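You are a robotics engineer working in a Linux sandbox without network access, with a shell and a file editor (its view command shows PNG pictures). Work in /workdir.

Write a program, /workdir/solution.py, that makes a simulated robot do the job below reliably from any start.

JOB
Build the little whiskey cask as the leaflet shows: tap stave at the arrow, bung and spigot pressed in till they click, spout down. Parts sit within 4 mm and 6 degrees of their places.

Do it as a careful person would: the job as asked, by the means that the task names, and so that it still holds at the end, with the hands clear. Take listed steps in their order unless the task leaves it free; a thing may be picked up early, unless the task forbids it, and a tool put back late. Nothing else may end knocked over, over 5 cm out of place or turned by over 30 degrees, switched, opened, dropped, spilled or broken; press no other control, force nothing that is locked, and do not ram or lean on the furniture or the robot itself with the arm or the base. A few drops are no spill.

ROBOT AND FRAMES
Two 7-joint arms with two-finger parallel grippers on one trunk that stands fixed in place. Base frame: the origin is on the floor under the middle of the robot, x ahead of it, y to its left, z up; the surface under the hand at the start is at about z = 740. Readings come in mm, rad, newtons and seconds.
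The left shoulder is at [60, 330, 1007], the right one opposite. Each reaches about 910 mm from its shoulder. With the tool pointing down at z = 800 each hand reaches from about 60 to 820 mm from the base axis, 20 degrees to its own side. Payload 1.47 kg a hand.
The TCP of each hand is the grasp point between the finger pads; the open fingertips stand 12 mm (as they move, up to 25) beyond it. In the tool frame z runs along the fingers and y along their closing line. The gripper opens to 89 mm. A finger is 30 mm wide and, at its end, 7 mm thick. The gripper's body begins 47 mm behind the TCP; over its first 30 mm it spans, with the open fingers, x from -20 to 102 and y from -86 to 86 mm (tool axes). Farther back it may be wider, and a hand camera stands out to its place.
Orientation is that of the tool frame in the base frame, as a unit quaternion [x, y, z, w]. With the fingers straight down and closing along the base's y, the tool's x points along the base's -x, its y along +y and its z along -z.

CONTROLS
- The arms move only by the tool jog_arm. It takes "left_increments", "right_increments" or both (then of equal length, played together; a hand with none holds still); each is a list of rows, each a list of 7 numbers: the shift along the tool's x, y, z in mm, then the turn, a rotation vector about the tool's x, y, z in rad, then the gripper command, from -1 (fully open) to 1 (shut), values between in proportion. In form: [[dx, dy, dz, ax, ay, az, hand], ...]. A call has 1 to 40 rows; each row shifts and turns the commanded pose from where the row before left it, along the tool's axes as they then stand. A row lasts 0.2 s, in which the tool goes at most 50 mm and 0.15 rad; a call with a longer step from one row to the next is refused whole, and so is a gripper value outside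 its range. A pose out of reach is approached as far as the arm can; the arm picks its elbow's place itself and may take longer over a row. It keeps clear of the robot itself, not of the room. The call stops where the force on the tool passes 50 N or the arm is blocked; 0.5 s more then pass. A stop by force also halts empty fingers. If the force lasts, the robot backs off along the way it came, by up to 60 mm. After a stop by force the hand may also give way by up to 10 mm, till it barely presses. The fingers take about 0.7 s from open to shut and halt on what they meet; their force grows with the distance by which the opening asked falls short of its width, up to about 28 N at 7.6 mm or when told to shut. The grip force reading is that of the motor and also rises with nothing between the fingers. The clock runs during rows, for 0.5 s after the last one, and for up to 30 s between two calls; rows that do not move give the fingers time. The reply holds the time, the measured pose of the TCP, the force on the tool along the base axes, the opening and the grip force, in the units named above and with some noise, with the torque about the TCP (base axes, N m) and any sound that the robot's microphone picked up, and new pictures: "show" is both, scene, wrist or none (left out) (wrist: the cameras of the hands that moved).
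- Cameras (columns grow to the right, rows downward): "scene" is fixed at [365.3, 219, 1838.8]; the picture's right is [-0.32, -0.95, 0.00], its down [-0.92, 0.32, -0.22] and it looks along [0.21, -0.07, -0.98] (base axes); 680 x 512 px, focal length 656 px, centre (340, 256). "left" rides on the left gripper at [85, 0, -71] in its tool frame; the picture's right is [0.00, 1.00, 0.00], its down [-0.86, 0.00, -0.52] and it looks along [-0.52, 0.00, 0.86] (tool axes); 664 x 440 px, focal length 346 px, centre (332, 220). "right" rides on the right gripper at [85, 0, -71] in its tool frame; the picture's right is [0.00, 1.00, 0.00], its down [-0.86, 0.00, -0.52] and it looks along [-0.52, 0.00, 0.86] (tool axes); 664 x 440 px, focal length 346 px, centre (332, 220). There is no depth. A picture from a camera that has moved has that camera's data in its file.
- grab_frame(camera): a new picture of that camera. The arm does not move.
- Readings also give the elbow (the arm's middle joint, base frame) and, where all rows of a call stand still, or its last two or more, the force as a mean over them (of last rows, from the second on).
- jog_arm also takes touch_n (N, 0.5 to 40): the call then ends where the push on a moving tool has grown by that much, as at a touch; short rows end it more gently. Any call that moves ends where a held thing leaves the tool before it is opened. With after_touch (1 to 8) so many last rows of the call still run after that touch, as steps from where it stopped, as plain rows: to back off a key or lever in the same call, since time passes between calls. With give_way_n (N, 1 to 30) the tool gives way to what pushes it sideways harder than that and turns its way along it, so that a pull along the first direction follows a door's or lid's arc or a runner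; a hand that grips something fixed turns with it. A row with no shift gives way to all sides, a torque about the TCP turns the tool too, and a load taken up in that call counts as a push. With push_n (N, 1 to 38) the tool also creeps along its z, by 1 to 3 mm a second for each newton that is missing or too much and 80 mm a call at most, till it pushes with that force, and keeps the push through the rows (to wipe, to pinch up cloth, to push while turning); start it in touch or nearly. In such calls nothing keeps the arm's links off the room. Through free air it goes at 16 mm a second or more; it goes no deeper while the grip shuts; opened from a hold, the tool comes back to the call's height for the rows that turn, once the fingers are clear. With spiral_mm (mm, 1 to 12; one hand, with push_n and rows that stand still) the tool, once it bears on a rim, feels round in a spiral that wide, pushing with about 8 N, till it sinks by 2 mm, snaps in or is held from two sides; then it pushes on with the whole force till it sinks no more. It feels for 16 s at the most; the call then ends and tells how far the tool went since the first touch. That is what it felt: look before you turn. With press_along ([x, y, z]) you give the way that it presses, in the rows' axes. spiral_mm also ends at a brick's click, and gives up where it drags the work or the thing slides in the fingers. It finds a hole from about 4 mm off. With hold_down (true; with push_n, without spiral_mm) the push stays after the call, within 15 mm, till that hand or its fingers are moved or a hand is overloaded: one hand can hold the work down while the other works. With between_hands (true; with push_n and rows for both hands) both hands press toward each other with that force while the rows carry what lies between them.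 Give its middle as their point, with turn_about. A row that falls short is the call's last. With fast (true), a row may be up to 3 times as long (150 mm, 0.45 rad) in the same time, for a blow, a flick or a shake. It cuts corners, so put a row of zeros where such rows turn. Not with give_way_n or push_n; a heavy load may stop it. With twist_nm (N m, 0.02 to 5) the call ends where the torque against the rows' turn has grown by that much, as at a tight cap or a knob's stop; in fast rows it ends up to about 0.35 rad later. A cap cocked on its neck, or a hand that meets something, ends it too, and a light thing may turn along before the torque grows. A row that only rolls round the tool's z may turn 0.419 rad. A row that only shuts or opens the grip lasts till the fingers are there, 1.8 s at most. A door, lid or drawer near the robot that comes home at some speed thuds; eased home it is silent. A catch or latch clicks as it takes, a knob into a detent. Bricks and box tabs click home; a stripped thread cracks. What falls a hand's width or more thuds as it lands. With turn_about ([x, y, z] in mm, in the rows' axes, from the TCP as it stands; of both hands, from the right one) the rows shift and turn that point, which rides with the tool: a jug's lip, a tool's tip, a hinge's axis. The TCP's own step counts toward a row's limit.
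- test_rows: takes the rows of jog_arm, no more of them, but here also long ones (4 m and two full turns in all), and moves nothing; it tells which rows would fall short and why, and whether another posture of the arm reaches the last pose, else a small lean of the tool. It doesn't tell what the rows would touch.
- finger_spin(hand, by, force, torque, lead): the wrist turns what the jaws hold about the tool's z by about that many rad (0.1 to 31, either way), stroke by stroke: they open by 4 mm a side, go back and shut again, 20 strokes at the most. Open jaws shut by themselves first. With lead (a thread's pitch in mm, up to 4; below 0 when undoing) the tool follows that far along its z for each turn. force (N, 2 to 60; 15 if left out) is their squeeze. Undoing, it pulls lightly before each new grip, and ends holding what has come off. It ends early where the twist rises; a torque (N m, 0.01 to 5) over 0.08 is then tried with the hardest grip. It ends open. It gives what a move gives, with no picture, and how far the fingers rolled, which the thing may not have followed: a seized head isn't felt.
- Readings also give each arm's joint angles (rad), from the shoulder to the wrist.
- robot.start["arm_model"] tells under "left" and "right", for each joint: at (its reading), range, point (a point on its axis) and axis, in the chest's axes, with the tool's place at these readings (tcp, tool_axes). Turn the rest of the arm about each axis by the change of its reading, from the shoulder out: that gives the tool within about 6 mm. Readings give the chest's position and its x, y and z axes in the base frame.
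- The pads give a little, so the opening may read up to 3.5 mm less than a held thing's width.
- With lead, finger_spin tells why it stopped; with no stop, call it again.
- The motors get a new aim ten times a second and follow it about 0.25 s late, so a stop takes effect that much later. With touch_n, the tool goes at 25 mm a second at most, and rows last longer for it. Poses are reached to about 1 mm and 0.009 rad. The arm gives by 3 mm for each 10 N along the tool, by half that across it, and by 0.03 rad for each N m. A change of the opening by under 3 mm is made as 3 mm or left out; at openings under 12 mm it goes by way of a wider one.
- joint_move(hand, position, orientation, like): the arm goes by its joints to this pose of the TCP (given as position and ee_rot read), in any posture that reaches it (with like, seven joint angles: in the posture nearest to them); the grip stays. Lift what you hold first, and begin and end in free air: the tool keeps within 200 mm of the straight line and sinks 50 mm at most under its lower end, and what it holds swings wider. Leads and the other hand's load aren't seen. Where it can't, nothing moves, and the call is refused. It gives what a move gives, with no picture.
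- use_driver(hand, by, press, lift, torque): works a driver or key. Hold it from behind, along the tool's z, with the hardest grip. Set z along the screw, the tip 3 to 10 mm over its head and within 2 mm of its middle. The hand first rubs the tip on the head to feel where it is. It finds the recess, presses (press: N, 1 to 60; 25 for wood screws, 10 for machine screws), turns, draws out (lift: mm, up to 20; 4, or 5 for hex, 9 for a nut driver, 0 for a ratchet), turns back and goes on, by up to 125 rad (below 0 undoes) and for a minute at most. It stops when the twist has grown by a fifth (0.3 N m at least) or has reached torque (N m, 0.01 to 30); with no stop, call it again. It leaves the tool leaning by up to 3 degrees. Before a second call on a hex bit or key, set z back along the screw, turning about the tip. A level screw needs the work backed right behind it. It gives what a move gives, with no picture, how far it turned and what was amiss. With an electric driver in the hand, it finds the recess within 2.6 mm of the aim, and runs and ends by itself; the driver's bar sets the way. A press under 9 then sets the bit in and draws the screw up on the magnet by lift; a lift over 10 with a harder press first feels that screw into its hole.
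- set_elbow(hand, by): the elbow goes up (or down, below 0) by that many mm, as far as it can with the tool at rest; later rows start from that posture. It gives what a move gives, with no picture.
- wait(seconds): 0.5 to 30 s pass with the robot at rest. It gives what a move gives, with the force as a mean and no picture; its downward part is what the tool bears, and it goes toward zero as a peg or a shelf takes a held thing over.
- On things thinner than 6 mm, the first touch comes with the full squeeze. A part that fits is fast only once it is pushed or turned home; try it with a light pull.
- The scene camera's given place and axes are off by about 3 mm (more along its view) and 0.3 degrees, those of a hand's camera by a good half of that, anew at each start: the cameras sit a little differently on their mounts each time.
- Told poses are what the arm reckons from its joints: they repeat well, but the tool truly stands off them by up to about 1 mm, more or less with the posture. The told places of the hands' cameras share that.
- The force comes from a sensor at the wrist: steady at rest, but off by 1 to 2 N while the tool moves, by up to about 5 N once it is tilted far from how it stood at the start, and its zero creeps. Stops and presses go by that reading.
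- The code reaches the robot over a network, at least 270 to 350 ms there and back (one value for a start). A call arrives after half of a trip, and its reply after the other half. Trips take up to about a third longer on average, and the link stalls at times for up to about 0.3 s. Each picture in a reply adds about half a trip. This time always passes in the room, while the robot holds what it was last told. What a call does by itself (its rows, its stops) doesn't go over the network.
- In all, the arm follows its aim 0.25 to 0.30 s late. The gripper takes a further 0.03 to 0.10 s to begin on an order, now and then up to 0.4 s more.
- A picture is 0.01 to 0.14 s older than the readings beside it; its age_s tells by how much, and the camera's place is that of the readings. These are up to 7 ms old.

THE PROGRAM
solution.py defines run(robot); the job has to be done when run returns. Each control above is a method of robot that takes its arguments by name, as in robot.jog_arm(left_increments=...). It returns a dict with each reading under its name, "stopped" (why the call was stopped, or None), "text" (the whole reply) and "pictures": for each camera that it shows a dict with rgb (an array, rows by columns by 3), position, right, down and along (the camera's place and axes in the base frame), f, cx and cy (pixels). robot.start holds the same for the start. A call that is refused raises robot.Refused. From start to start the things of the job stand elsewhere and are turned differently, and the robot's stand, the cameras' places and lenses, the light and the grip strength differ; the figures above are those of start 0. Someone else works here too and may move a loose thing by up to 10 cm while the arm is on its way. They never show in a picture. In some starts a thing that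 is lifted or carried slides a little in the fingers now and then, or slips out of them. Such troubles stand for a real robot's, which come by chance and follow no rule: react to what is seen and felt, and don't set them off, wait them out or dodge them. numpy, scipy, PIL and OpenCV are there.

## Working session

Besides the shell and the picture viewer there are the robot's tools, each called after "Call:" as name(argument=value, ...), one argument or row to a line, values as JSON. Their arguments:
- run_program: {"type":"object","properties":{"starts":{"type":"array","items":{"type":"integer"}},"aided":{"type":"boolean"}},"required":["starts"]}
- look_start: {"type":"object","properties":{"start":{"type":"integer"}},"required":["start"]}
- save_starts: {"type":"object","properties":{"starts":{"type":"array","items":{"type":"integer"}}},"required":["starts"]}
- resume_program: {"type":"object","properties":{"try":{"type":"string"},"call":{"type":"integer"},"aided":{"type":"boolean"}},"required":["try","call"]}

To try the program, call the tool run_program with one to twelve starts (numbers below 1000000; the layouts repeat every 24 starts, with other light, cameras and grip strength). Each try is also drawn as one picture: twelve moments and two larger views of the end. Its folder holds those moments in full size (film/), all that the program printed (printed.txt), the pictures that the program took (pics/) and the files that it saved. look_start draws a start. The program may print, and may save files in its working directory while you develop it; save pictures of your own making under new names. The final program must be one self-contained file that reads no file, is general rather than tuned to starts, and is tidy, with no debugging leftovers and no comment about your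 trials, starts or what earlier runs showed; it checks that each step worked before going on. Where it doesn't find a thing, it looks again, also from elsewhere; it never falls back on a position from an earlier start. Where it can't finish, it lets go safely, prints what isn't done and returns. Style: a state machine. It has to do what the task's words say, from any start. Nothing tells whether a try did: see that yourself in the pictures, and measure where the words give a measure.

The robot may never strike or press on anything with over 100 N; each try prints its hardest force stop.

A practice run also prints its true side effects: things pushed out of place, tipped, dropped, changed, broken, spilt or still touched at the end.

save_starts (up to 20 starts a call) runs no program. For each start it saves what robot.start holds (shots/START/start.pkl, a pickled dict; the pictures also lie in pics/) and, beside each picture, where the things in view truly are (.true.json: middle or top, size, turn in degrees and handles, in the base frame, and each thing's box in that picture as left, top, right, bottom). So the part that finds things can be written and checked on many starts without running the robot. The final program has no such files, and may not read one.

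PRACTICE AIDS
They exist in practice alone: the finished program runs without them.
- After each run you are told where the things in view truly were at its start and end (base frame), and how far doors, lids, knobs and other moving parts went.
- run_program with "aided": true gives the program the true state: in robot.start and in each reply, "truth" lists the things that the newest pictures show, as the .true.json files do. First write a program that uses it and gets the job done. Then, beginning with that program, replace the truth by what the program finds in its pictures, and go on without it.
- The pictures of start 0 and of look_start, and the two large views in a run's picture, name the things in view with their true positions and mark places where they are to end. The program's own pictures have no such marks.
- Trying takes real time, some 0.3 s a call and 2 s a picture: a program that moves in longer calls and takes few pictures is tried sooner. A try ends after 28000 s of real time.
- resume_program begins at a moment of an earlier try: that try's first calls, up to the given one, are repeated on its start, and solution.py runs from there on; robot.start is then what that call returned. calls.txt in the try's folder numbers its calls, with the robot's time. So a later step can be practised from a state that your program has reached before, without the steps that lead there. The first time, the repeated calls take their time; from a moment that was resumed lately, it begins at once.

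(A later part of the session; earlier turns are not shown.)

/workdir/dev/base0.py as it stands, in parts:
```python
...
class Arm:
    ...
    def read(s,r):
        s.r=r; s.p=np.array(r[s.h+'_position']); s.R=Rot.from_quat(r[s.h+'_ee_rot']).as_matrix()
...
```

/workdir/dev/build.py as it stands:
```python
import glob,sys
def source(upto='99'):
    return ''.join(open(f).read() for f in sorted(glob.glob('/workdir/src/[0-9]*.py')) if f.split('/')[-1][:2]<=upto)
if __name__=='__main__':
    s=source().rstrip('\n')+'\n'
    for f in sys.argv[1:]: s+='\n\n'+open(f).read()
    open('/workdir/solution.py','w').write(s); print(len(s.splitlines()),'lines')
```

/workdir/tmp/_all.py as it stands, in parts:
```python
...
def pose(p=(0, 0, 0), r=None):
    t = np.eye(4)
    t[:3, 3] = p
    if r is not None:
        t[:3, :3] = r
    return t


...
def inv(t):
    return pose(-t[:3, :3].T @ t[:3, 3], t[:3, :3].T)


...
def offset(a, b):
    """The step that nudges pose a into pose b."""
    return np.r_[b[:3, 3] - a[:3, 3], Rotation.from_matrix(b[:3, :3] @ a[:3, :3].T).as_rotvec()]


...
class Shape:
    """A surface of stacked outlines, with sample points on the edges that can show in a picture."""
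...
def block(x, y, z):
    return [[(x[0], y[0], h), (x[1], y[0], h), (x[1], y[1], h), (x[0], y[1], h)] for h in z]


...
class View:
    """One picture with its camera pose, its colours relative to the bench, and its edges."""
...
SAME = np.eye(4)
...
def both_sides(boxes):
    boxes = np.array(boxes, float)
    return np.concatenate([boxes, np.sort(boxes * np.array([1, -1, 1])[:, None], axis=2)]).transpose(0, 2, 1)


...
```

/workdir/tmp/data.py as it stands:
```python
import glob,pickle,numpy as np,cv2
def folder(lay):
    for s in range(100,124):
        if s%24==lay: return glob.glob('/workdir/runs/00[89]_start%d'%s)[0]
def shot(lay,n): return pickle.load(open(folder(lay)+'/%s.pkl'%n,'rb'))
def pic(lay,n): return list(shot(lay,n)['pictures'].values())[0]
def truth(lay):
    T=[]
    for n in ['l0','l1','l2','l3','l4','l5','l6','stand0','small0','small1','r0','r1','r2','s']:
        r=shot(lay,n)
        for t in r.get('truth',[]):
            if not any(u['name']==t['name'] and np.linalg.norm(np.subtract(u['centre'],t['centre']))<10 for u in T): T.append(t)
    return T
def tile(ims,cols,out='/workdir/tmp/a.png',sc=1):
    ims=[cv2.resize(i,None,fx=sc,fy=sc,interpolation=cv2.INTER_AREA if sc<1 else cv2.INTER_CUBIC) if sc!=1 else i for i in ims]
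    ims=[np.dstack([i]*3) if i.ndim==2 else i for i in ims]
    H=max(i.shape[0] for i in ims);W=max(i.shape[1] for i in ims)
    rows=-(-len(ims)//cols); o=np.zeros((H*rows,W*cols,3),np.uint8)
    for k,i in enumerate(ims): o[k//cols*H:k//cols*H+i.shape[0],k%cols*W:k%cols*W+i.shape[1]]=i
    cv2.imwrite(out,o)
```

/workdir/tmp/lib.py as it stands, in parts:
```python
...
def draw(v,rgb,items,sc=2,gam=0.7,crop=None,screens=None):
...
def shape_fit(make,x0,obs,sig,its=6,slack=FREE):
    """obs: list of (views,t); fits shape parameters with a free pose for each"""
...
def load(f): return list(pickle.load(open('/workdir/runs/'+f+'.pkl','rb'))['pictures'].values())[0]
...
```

View /workdir/tmp/a.png

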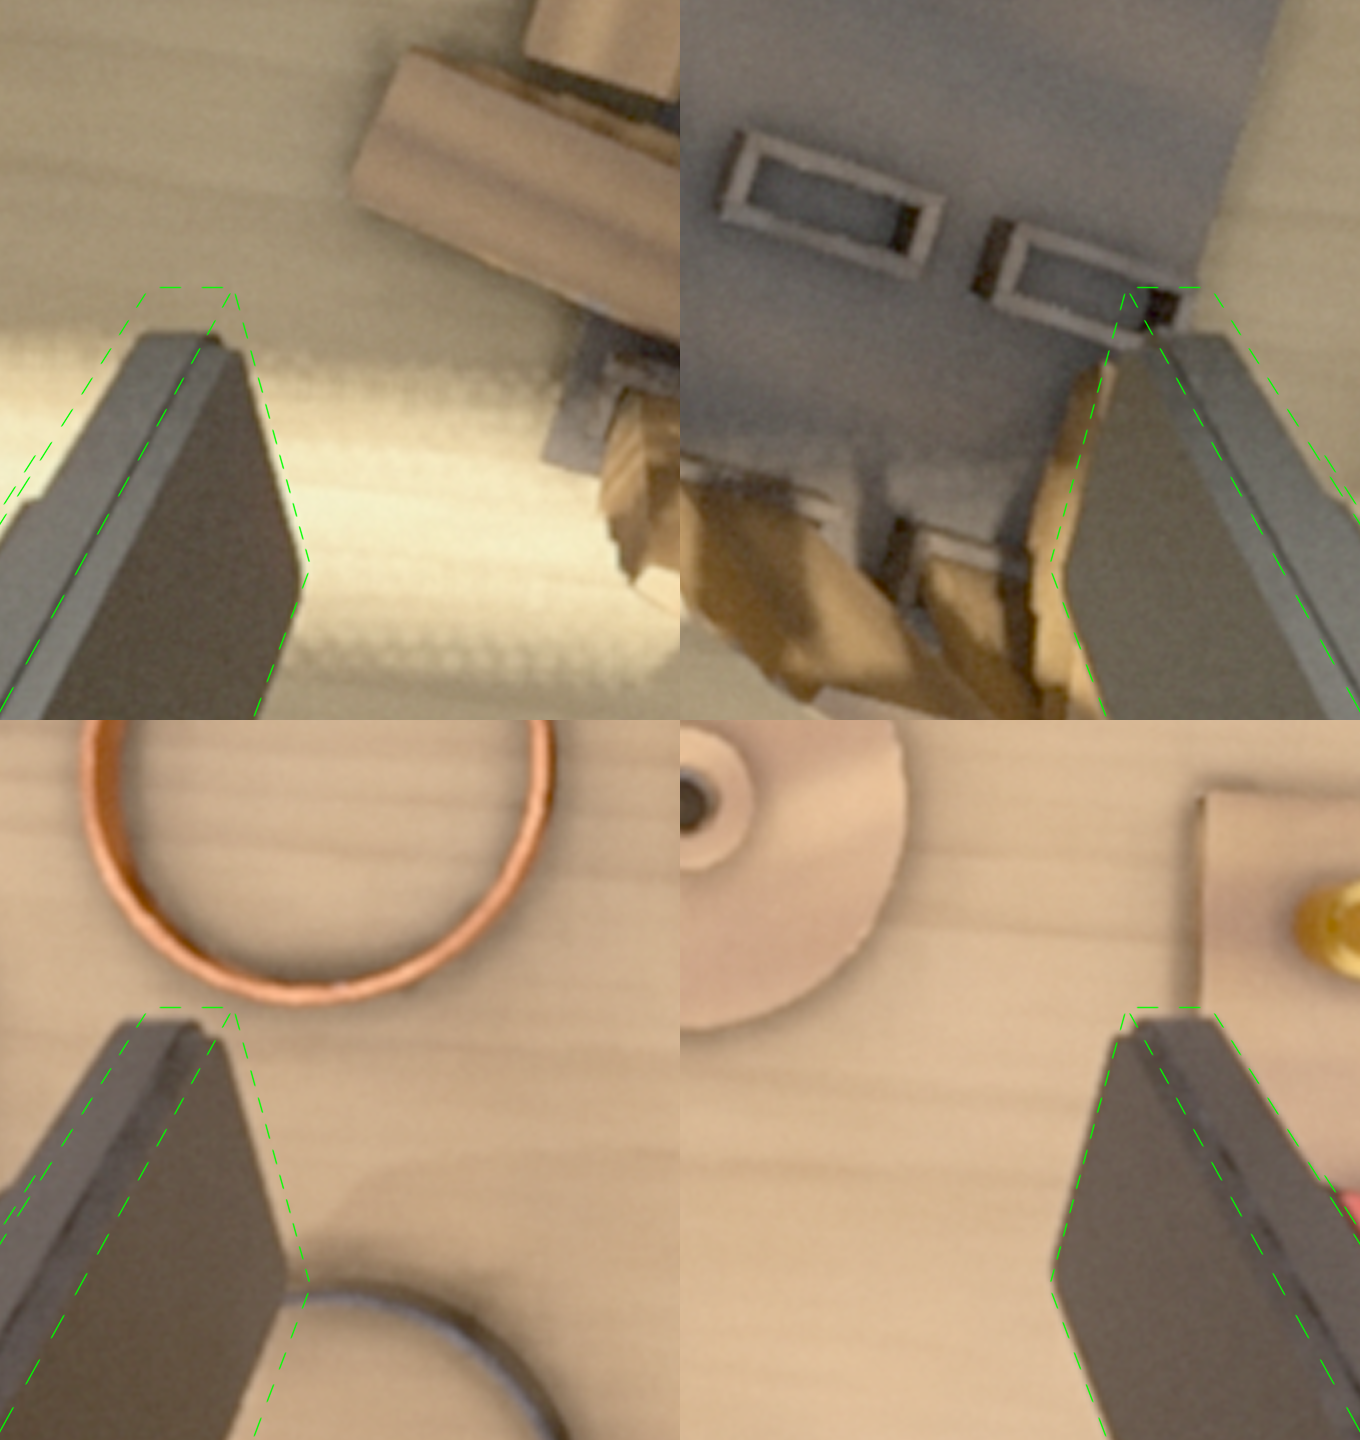

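```bash
cd /workdir/tmp; cat > fg.py <<'E'
from lib import *
obs=[];W=[]
for s in range(28):
    try: S=pickle.load(open('/workdir/shots/%d/start.pkl'%s,'rb'))
    except Exception: continue
    for side in('left','right'):
        c=S['pictures'][side];v=View(c);v.rgb=c['rgb']
        obs.append(([v],pose(S[side+'_position'],Rotation.from_quat(S[side+'_ee_rot']).as_matrix())));W.append(S[side+'_width'])
print(len(obs),min(W),max(W))
def make(x):
    a,h,tp,t1,b,tt,t2=x
    B=both_sides([[(-a,a),(h,h+tp),(-22,t1)],[(-b,b),(h+tp,h+tt),(-22,t2)]])
    return Shape(*[block(*k.T) for k in B],spacing=3)
x0=[14.5,44.4,2,11.5,15.5,6.8,12]
x,T=shape_fit(make,x0,obs,[2]*7,its=7,slack=(1.7,1.7,1.7,.004,.004,.004))
D=np.array([offset(SAME,inv(o[1])@t)*[1,1,1,57,57,57] for o,t in zip(obs,T)]);print(D.mean(0),D.std(0))
ims=[]
for i in (0,7):
    v=obs[i][0][0];im=draw(v,v.rgb,[(make(x),T[i])],sc=3,gam=.55);ims+= [im[230*3:440*3,70*3:290*3],im[230*3:440*3,374*3:594*3]]
tile(ims,2)
E
python3 fg.py
```

```text
56 88.7 89.0
[14.49 44.27  2.19 11.72 15.6   7.14 11.76] 
 sd [0.04 0.1  0.02 0.09 0.05 0.03 0.1 ] 
 score [0.54 0.44 0.56 0.47 0.56 0.3  0.35 0.5  0.6  0.41 0.48 0.51 0.31 0.41 0.46 0.33 0.4  0.55 0.57 0.54 0.35 0.36 0.42 0.48 0.39 0.53 0.46 0.38 0.33 0.47 0.29 0.35 0.51
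 0.4  0.58 0.61 0.44 0.49 0.46 0.55 0.35 0.54 0.48 0.56 0.41 0.55 0.57 0.18 0.39 0.56 0.37 0.61 0.29 0.63 0.37 0.57]
[-0.04 -0.   -0.2   0.   -0.05  0.02] [0.76 0.83 0.5  0.26 0.08 0.2 ]
```

View /workdir/tmp/a.png

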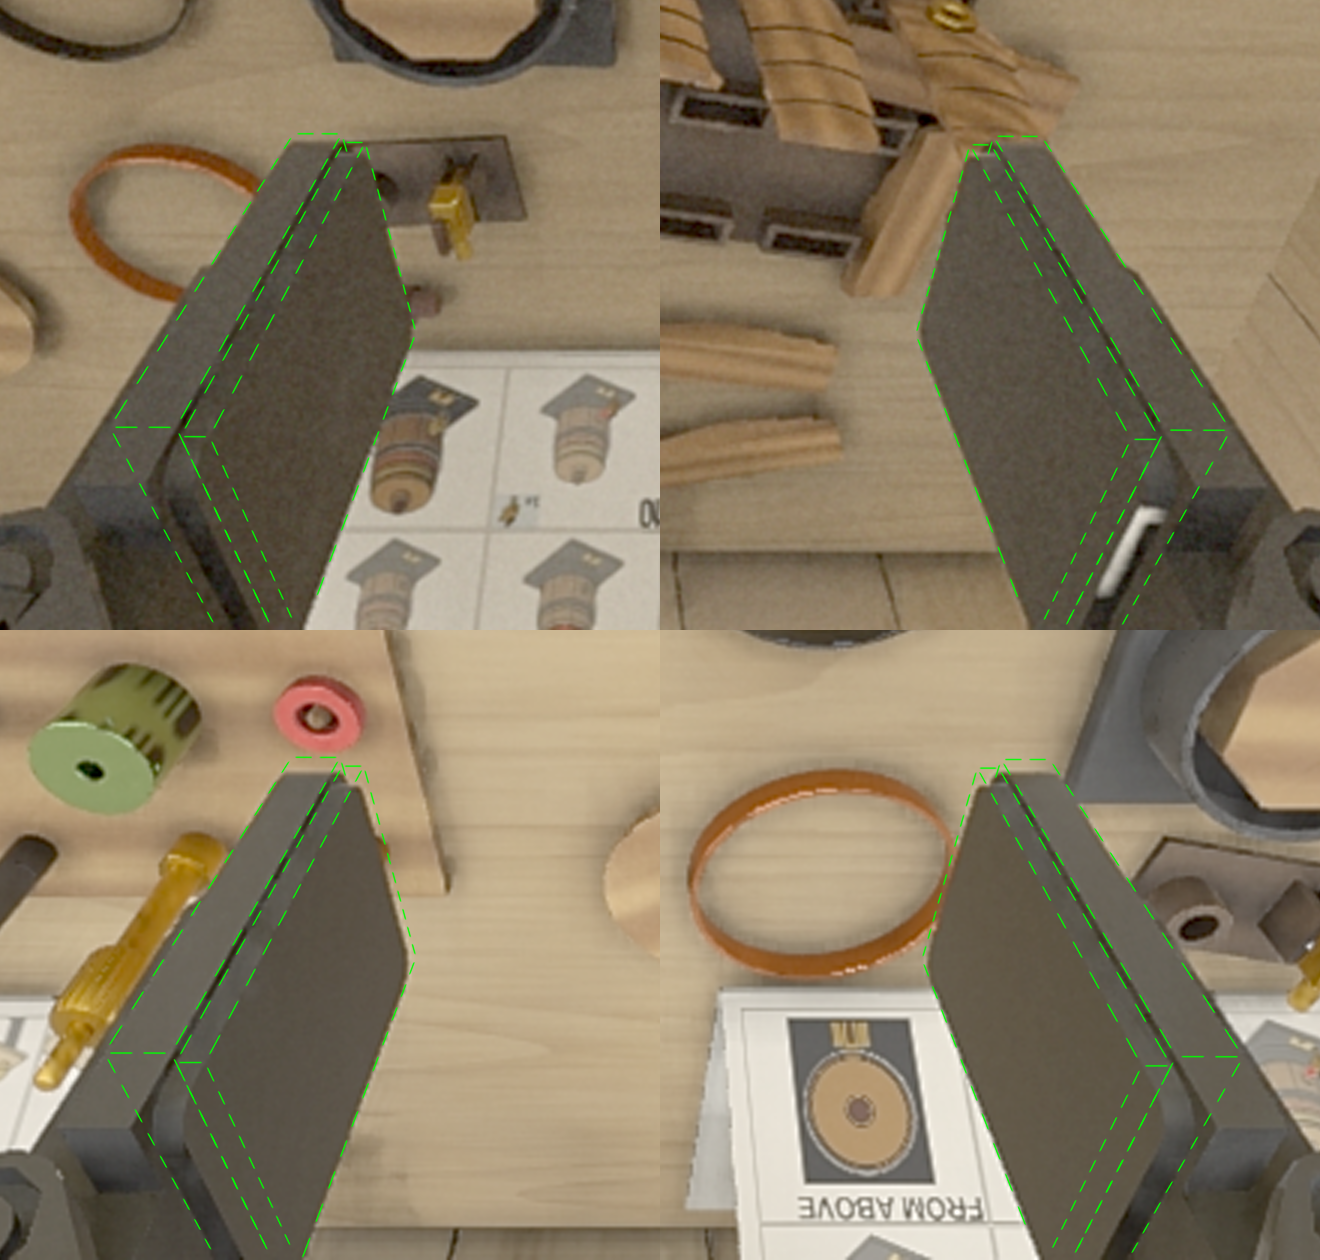

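```bash
cd /workdir/tmp; python3 - <<'E'
s=open('fg.py').read()
a=s.index('def make');b=s.index('x,T=')
s=s[:a]+'''View.doubt=lambda self,p:np.zeros((3,3))
def make(x):
    a,h,tp,t1,b,tt,t2,c=x
    out=[]
    for w,y,t in((a,(h,h+tp),t1),(b,(h+tp,h+tt),t2)):
        for yy in (y,(-y[1],-y[0])): out.append(block((-w,w),yy,(-26,t-c))+block((c-w,w-c),yy,[t]))
    return Shape(*out,spacing=2)
x0=[14.5,44.4,2.2,11.5,15.6,7.1,11.7,1.0]
'''+s[b:].replace('[2]*7,its=7,slack=(1.7,1.7,1.7,.004,.004,.004)','[2]*8,its=8,slack=(1.7,1.7,1.7,.006,.006,.006)')
open('fg.py','w').write(s)
E
python3 fg.py
```

```text
56 88.7 89.0
[14.5  44.33  2.23 11.14 15.5   7.4  11.67  1.  ] 
 sd [2.   0.04 0.01 0.04 0.02 0.02 0.06 2.  ] 
 score [0.67 0.53 0.67 0.6  0.68 0.43 0.4  0.73 0.69 0.51 0.64 0.7  0.4  0.29 0.49 0.43 0.69 0.66 0.51 0.63 0.48 0.47 0.63 0.71 0.45 0.7  0.65 0.47 0.44 0.35 0.31 0.51 0.61
 0.74 0.71 0.71 0.52 0.5  0.55 0.47 0.35 0.68 0.68 0.55 0.44 0.51 0.69 0.25 0.47 0.68 0.48 0.63 0.43 0.77 0.43 0.65]
[-0.03  0.06  0.22 -0.05 -0.25 -0.01] [0.98 0.8  0.76 0.4  0.33 0.51]
```

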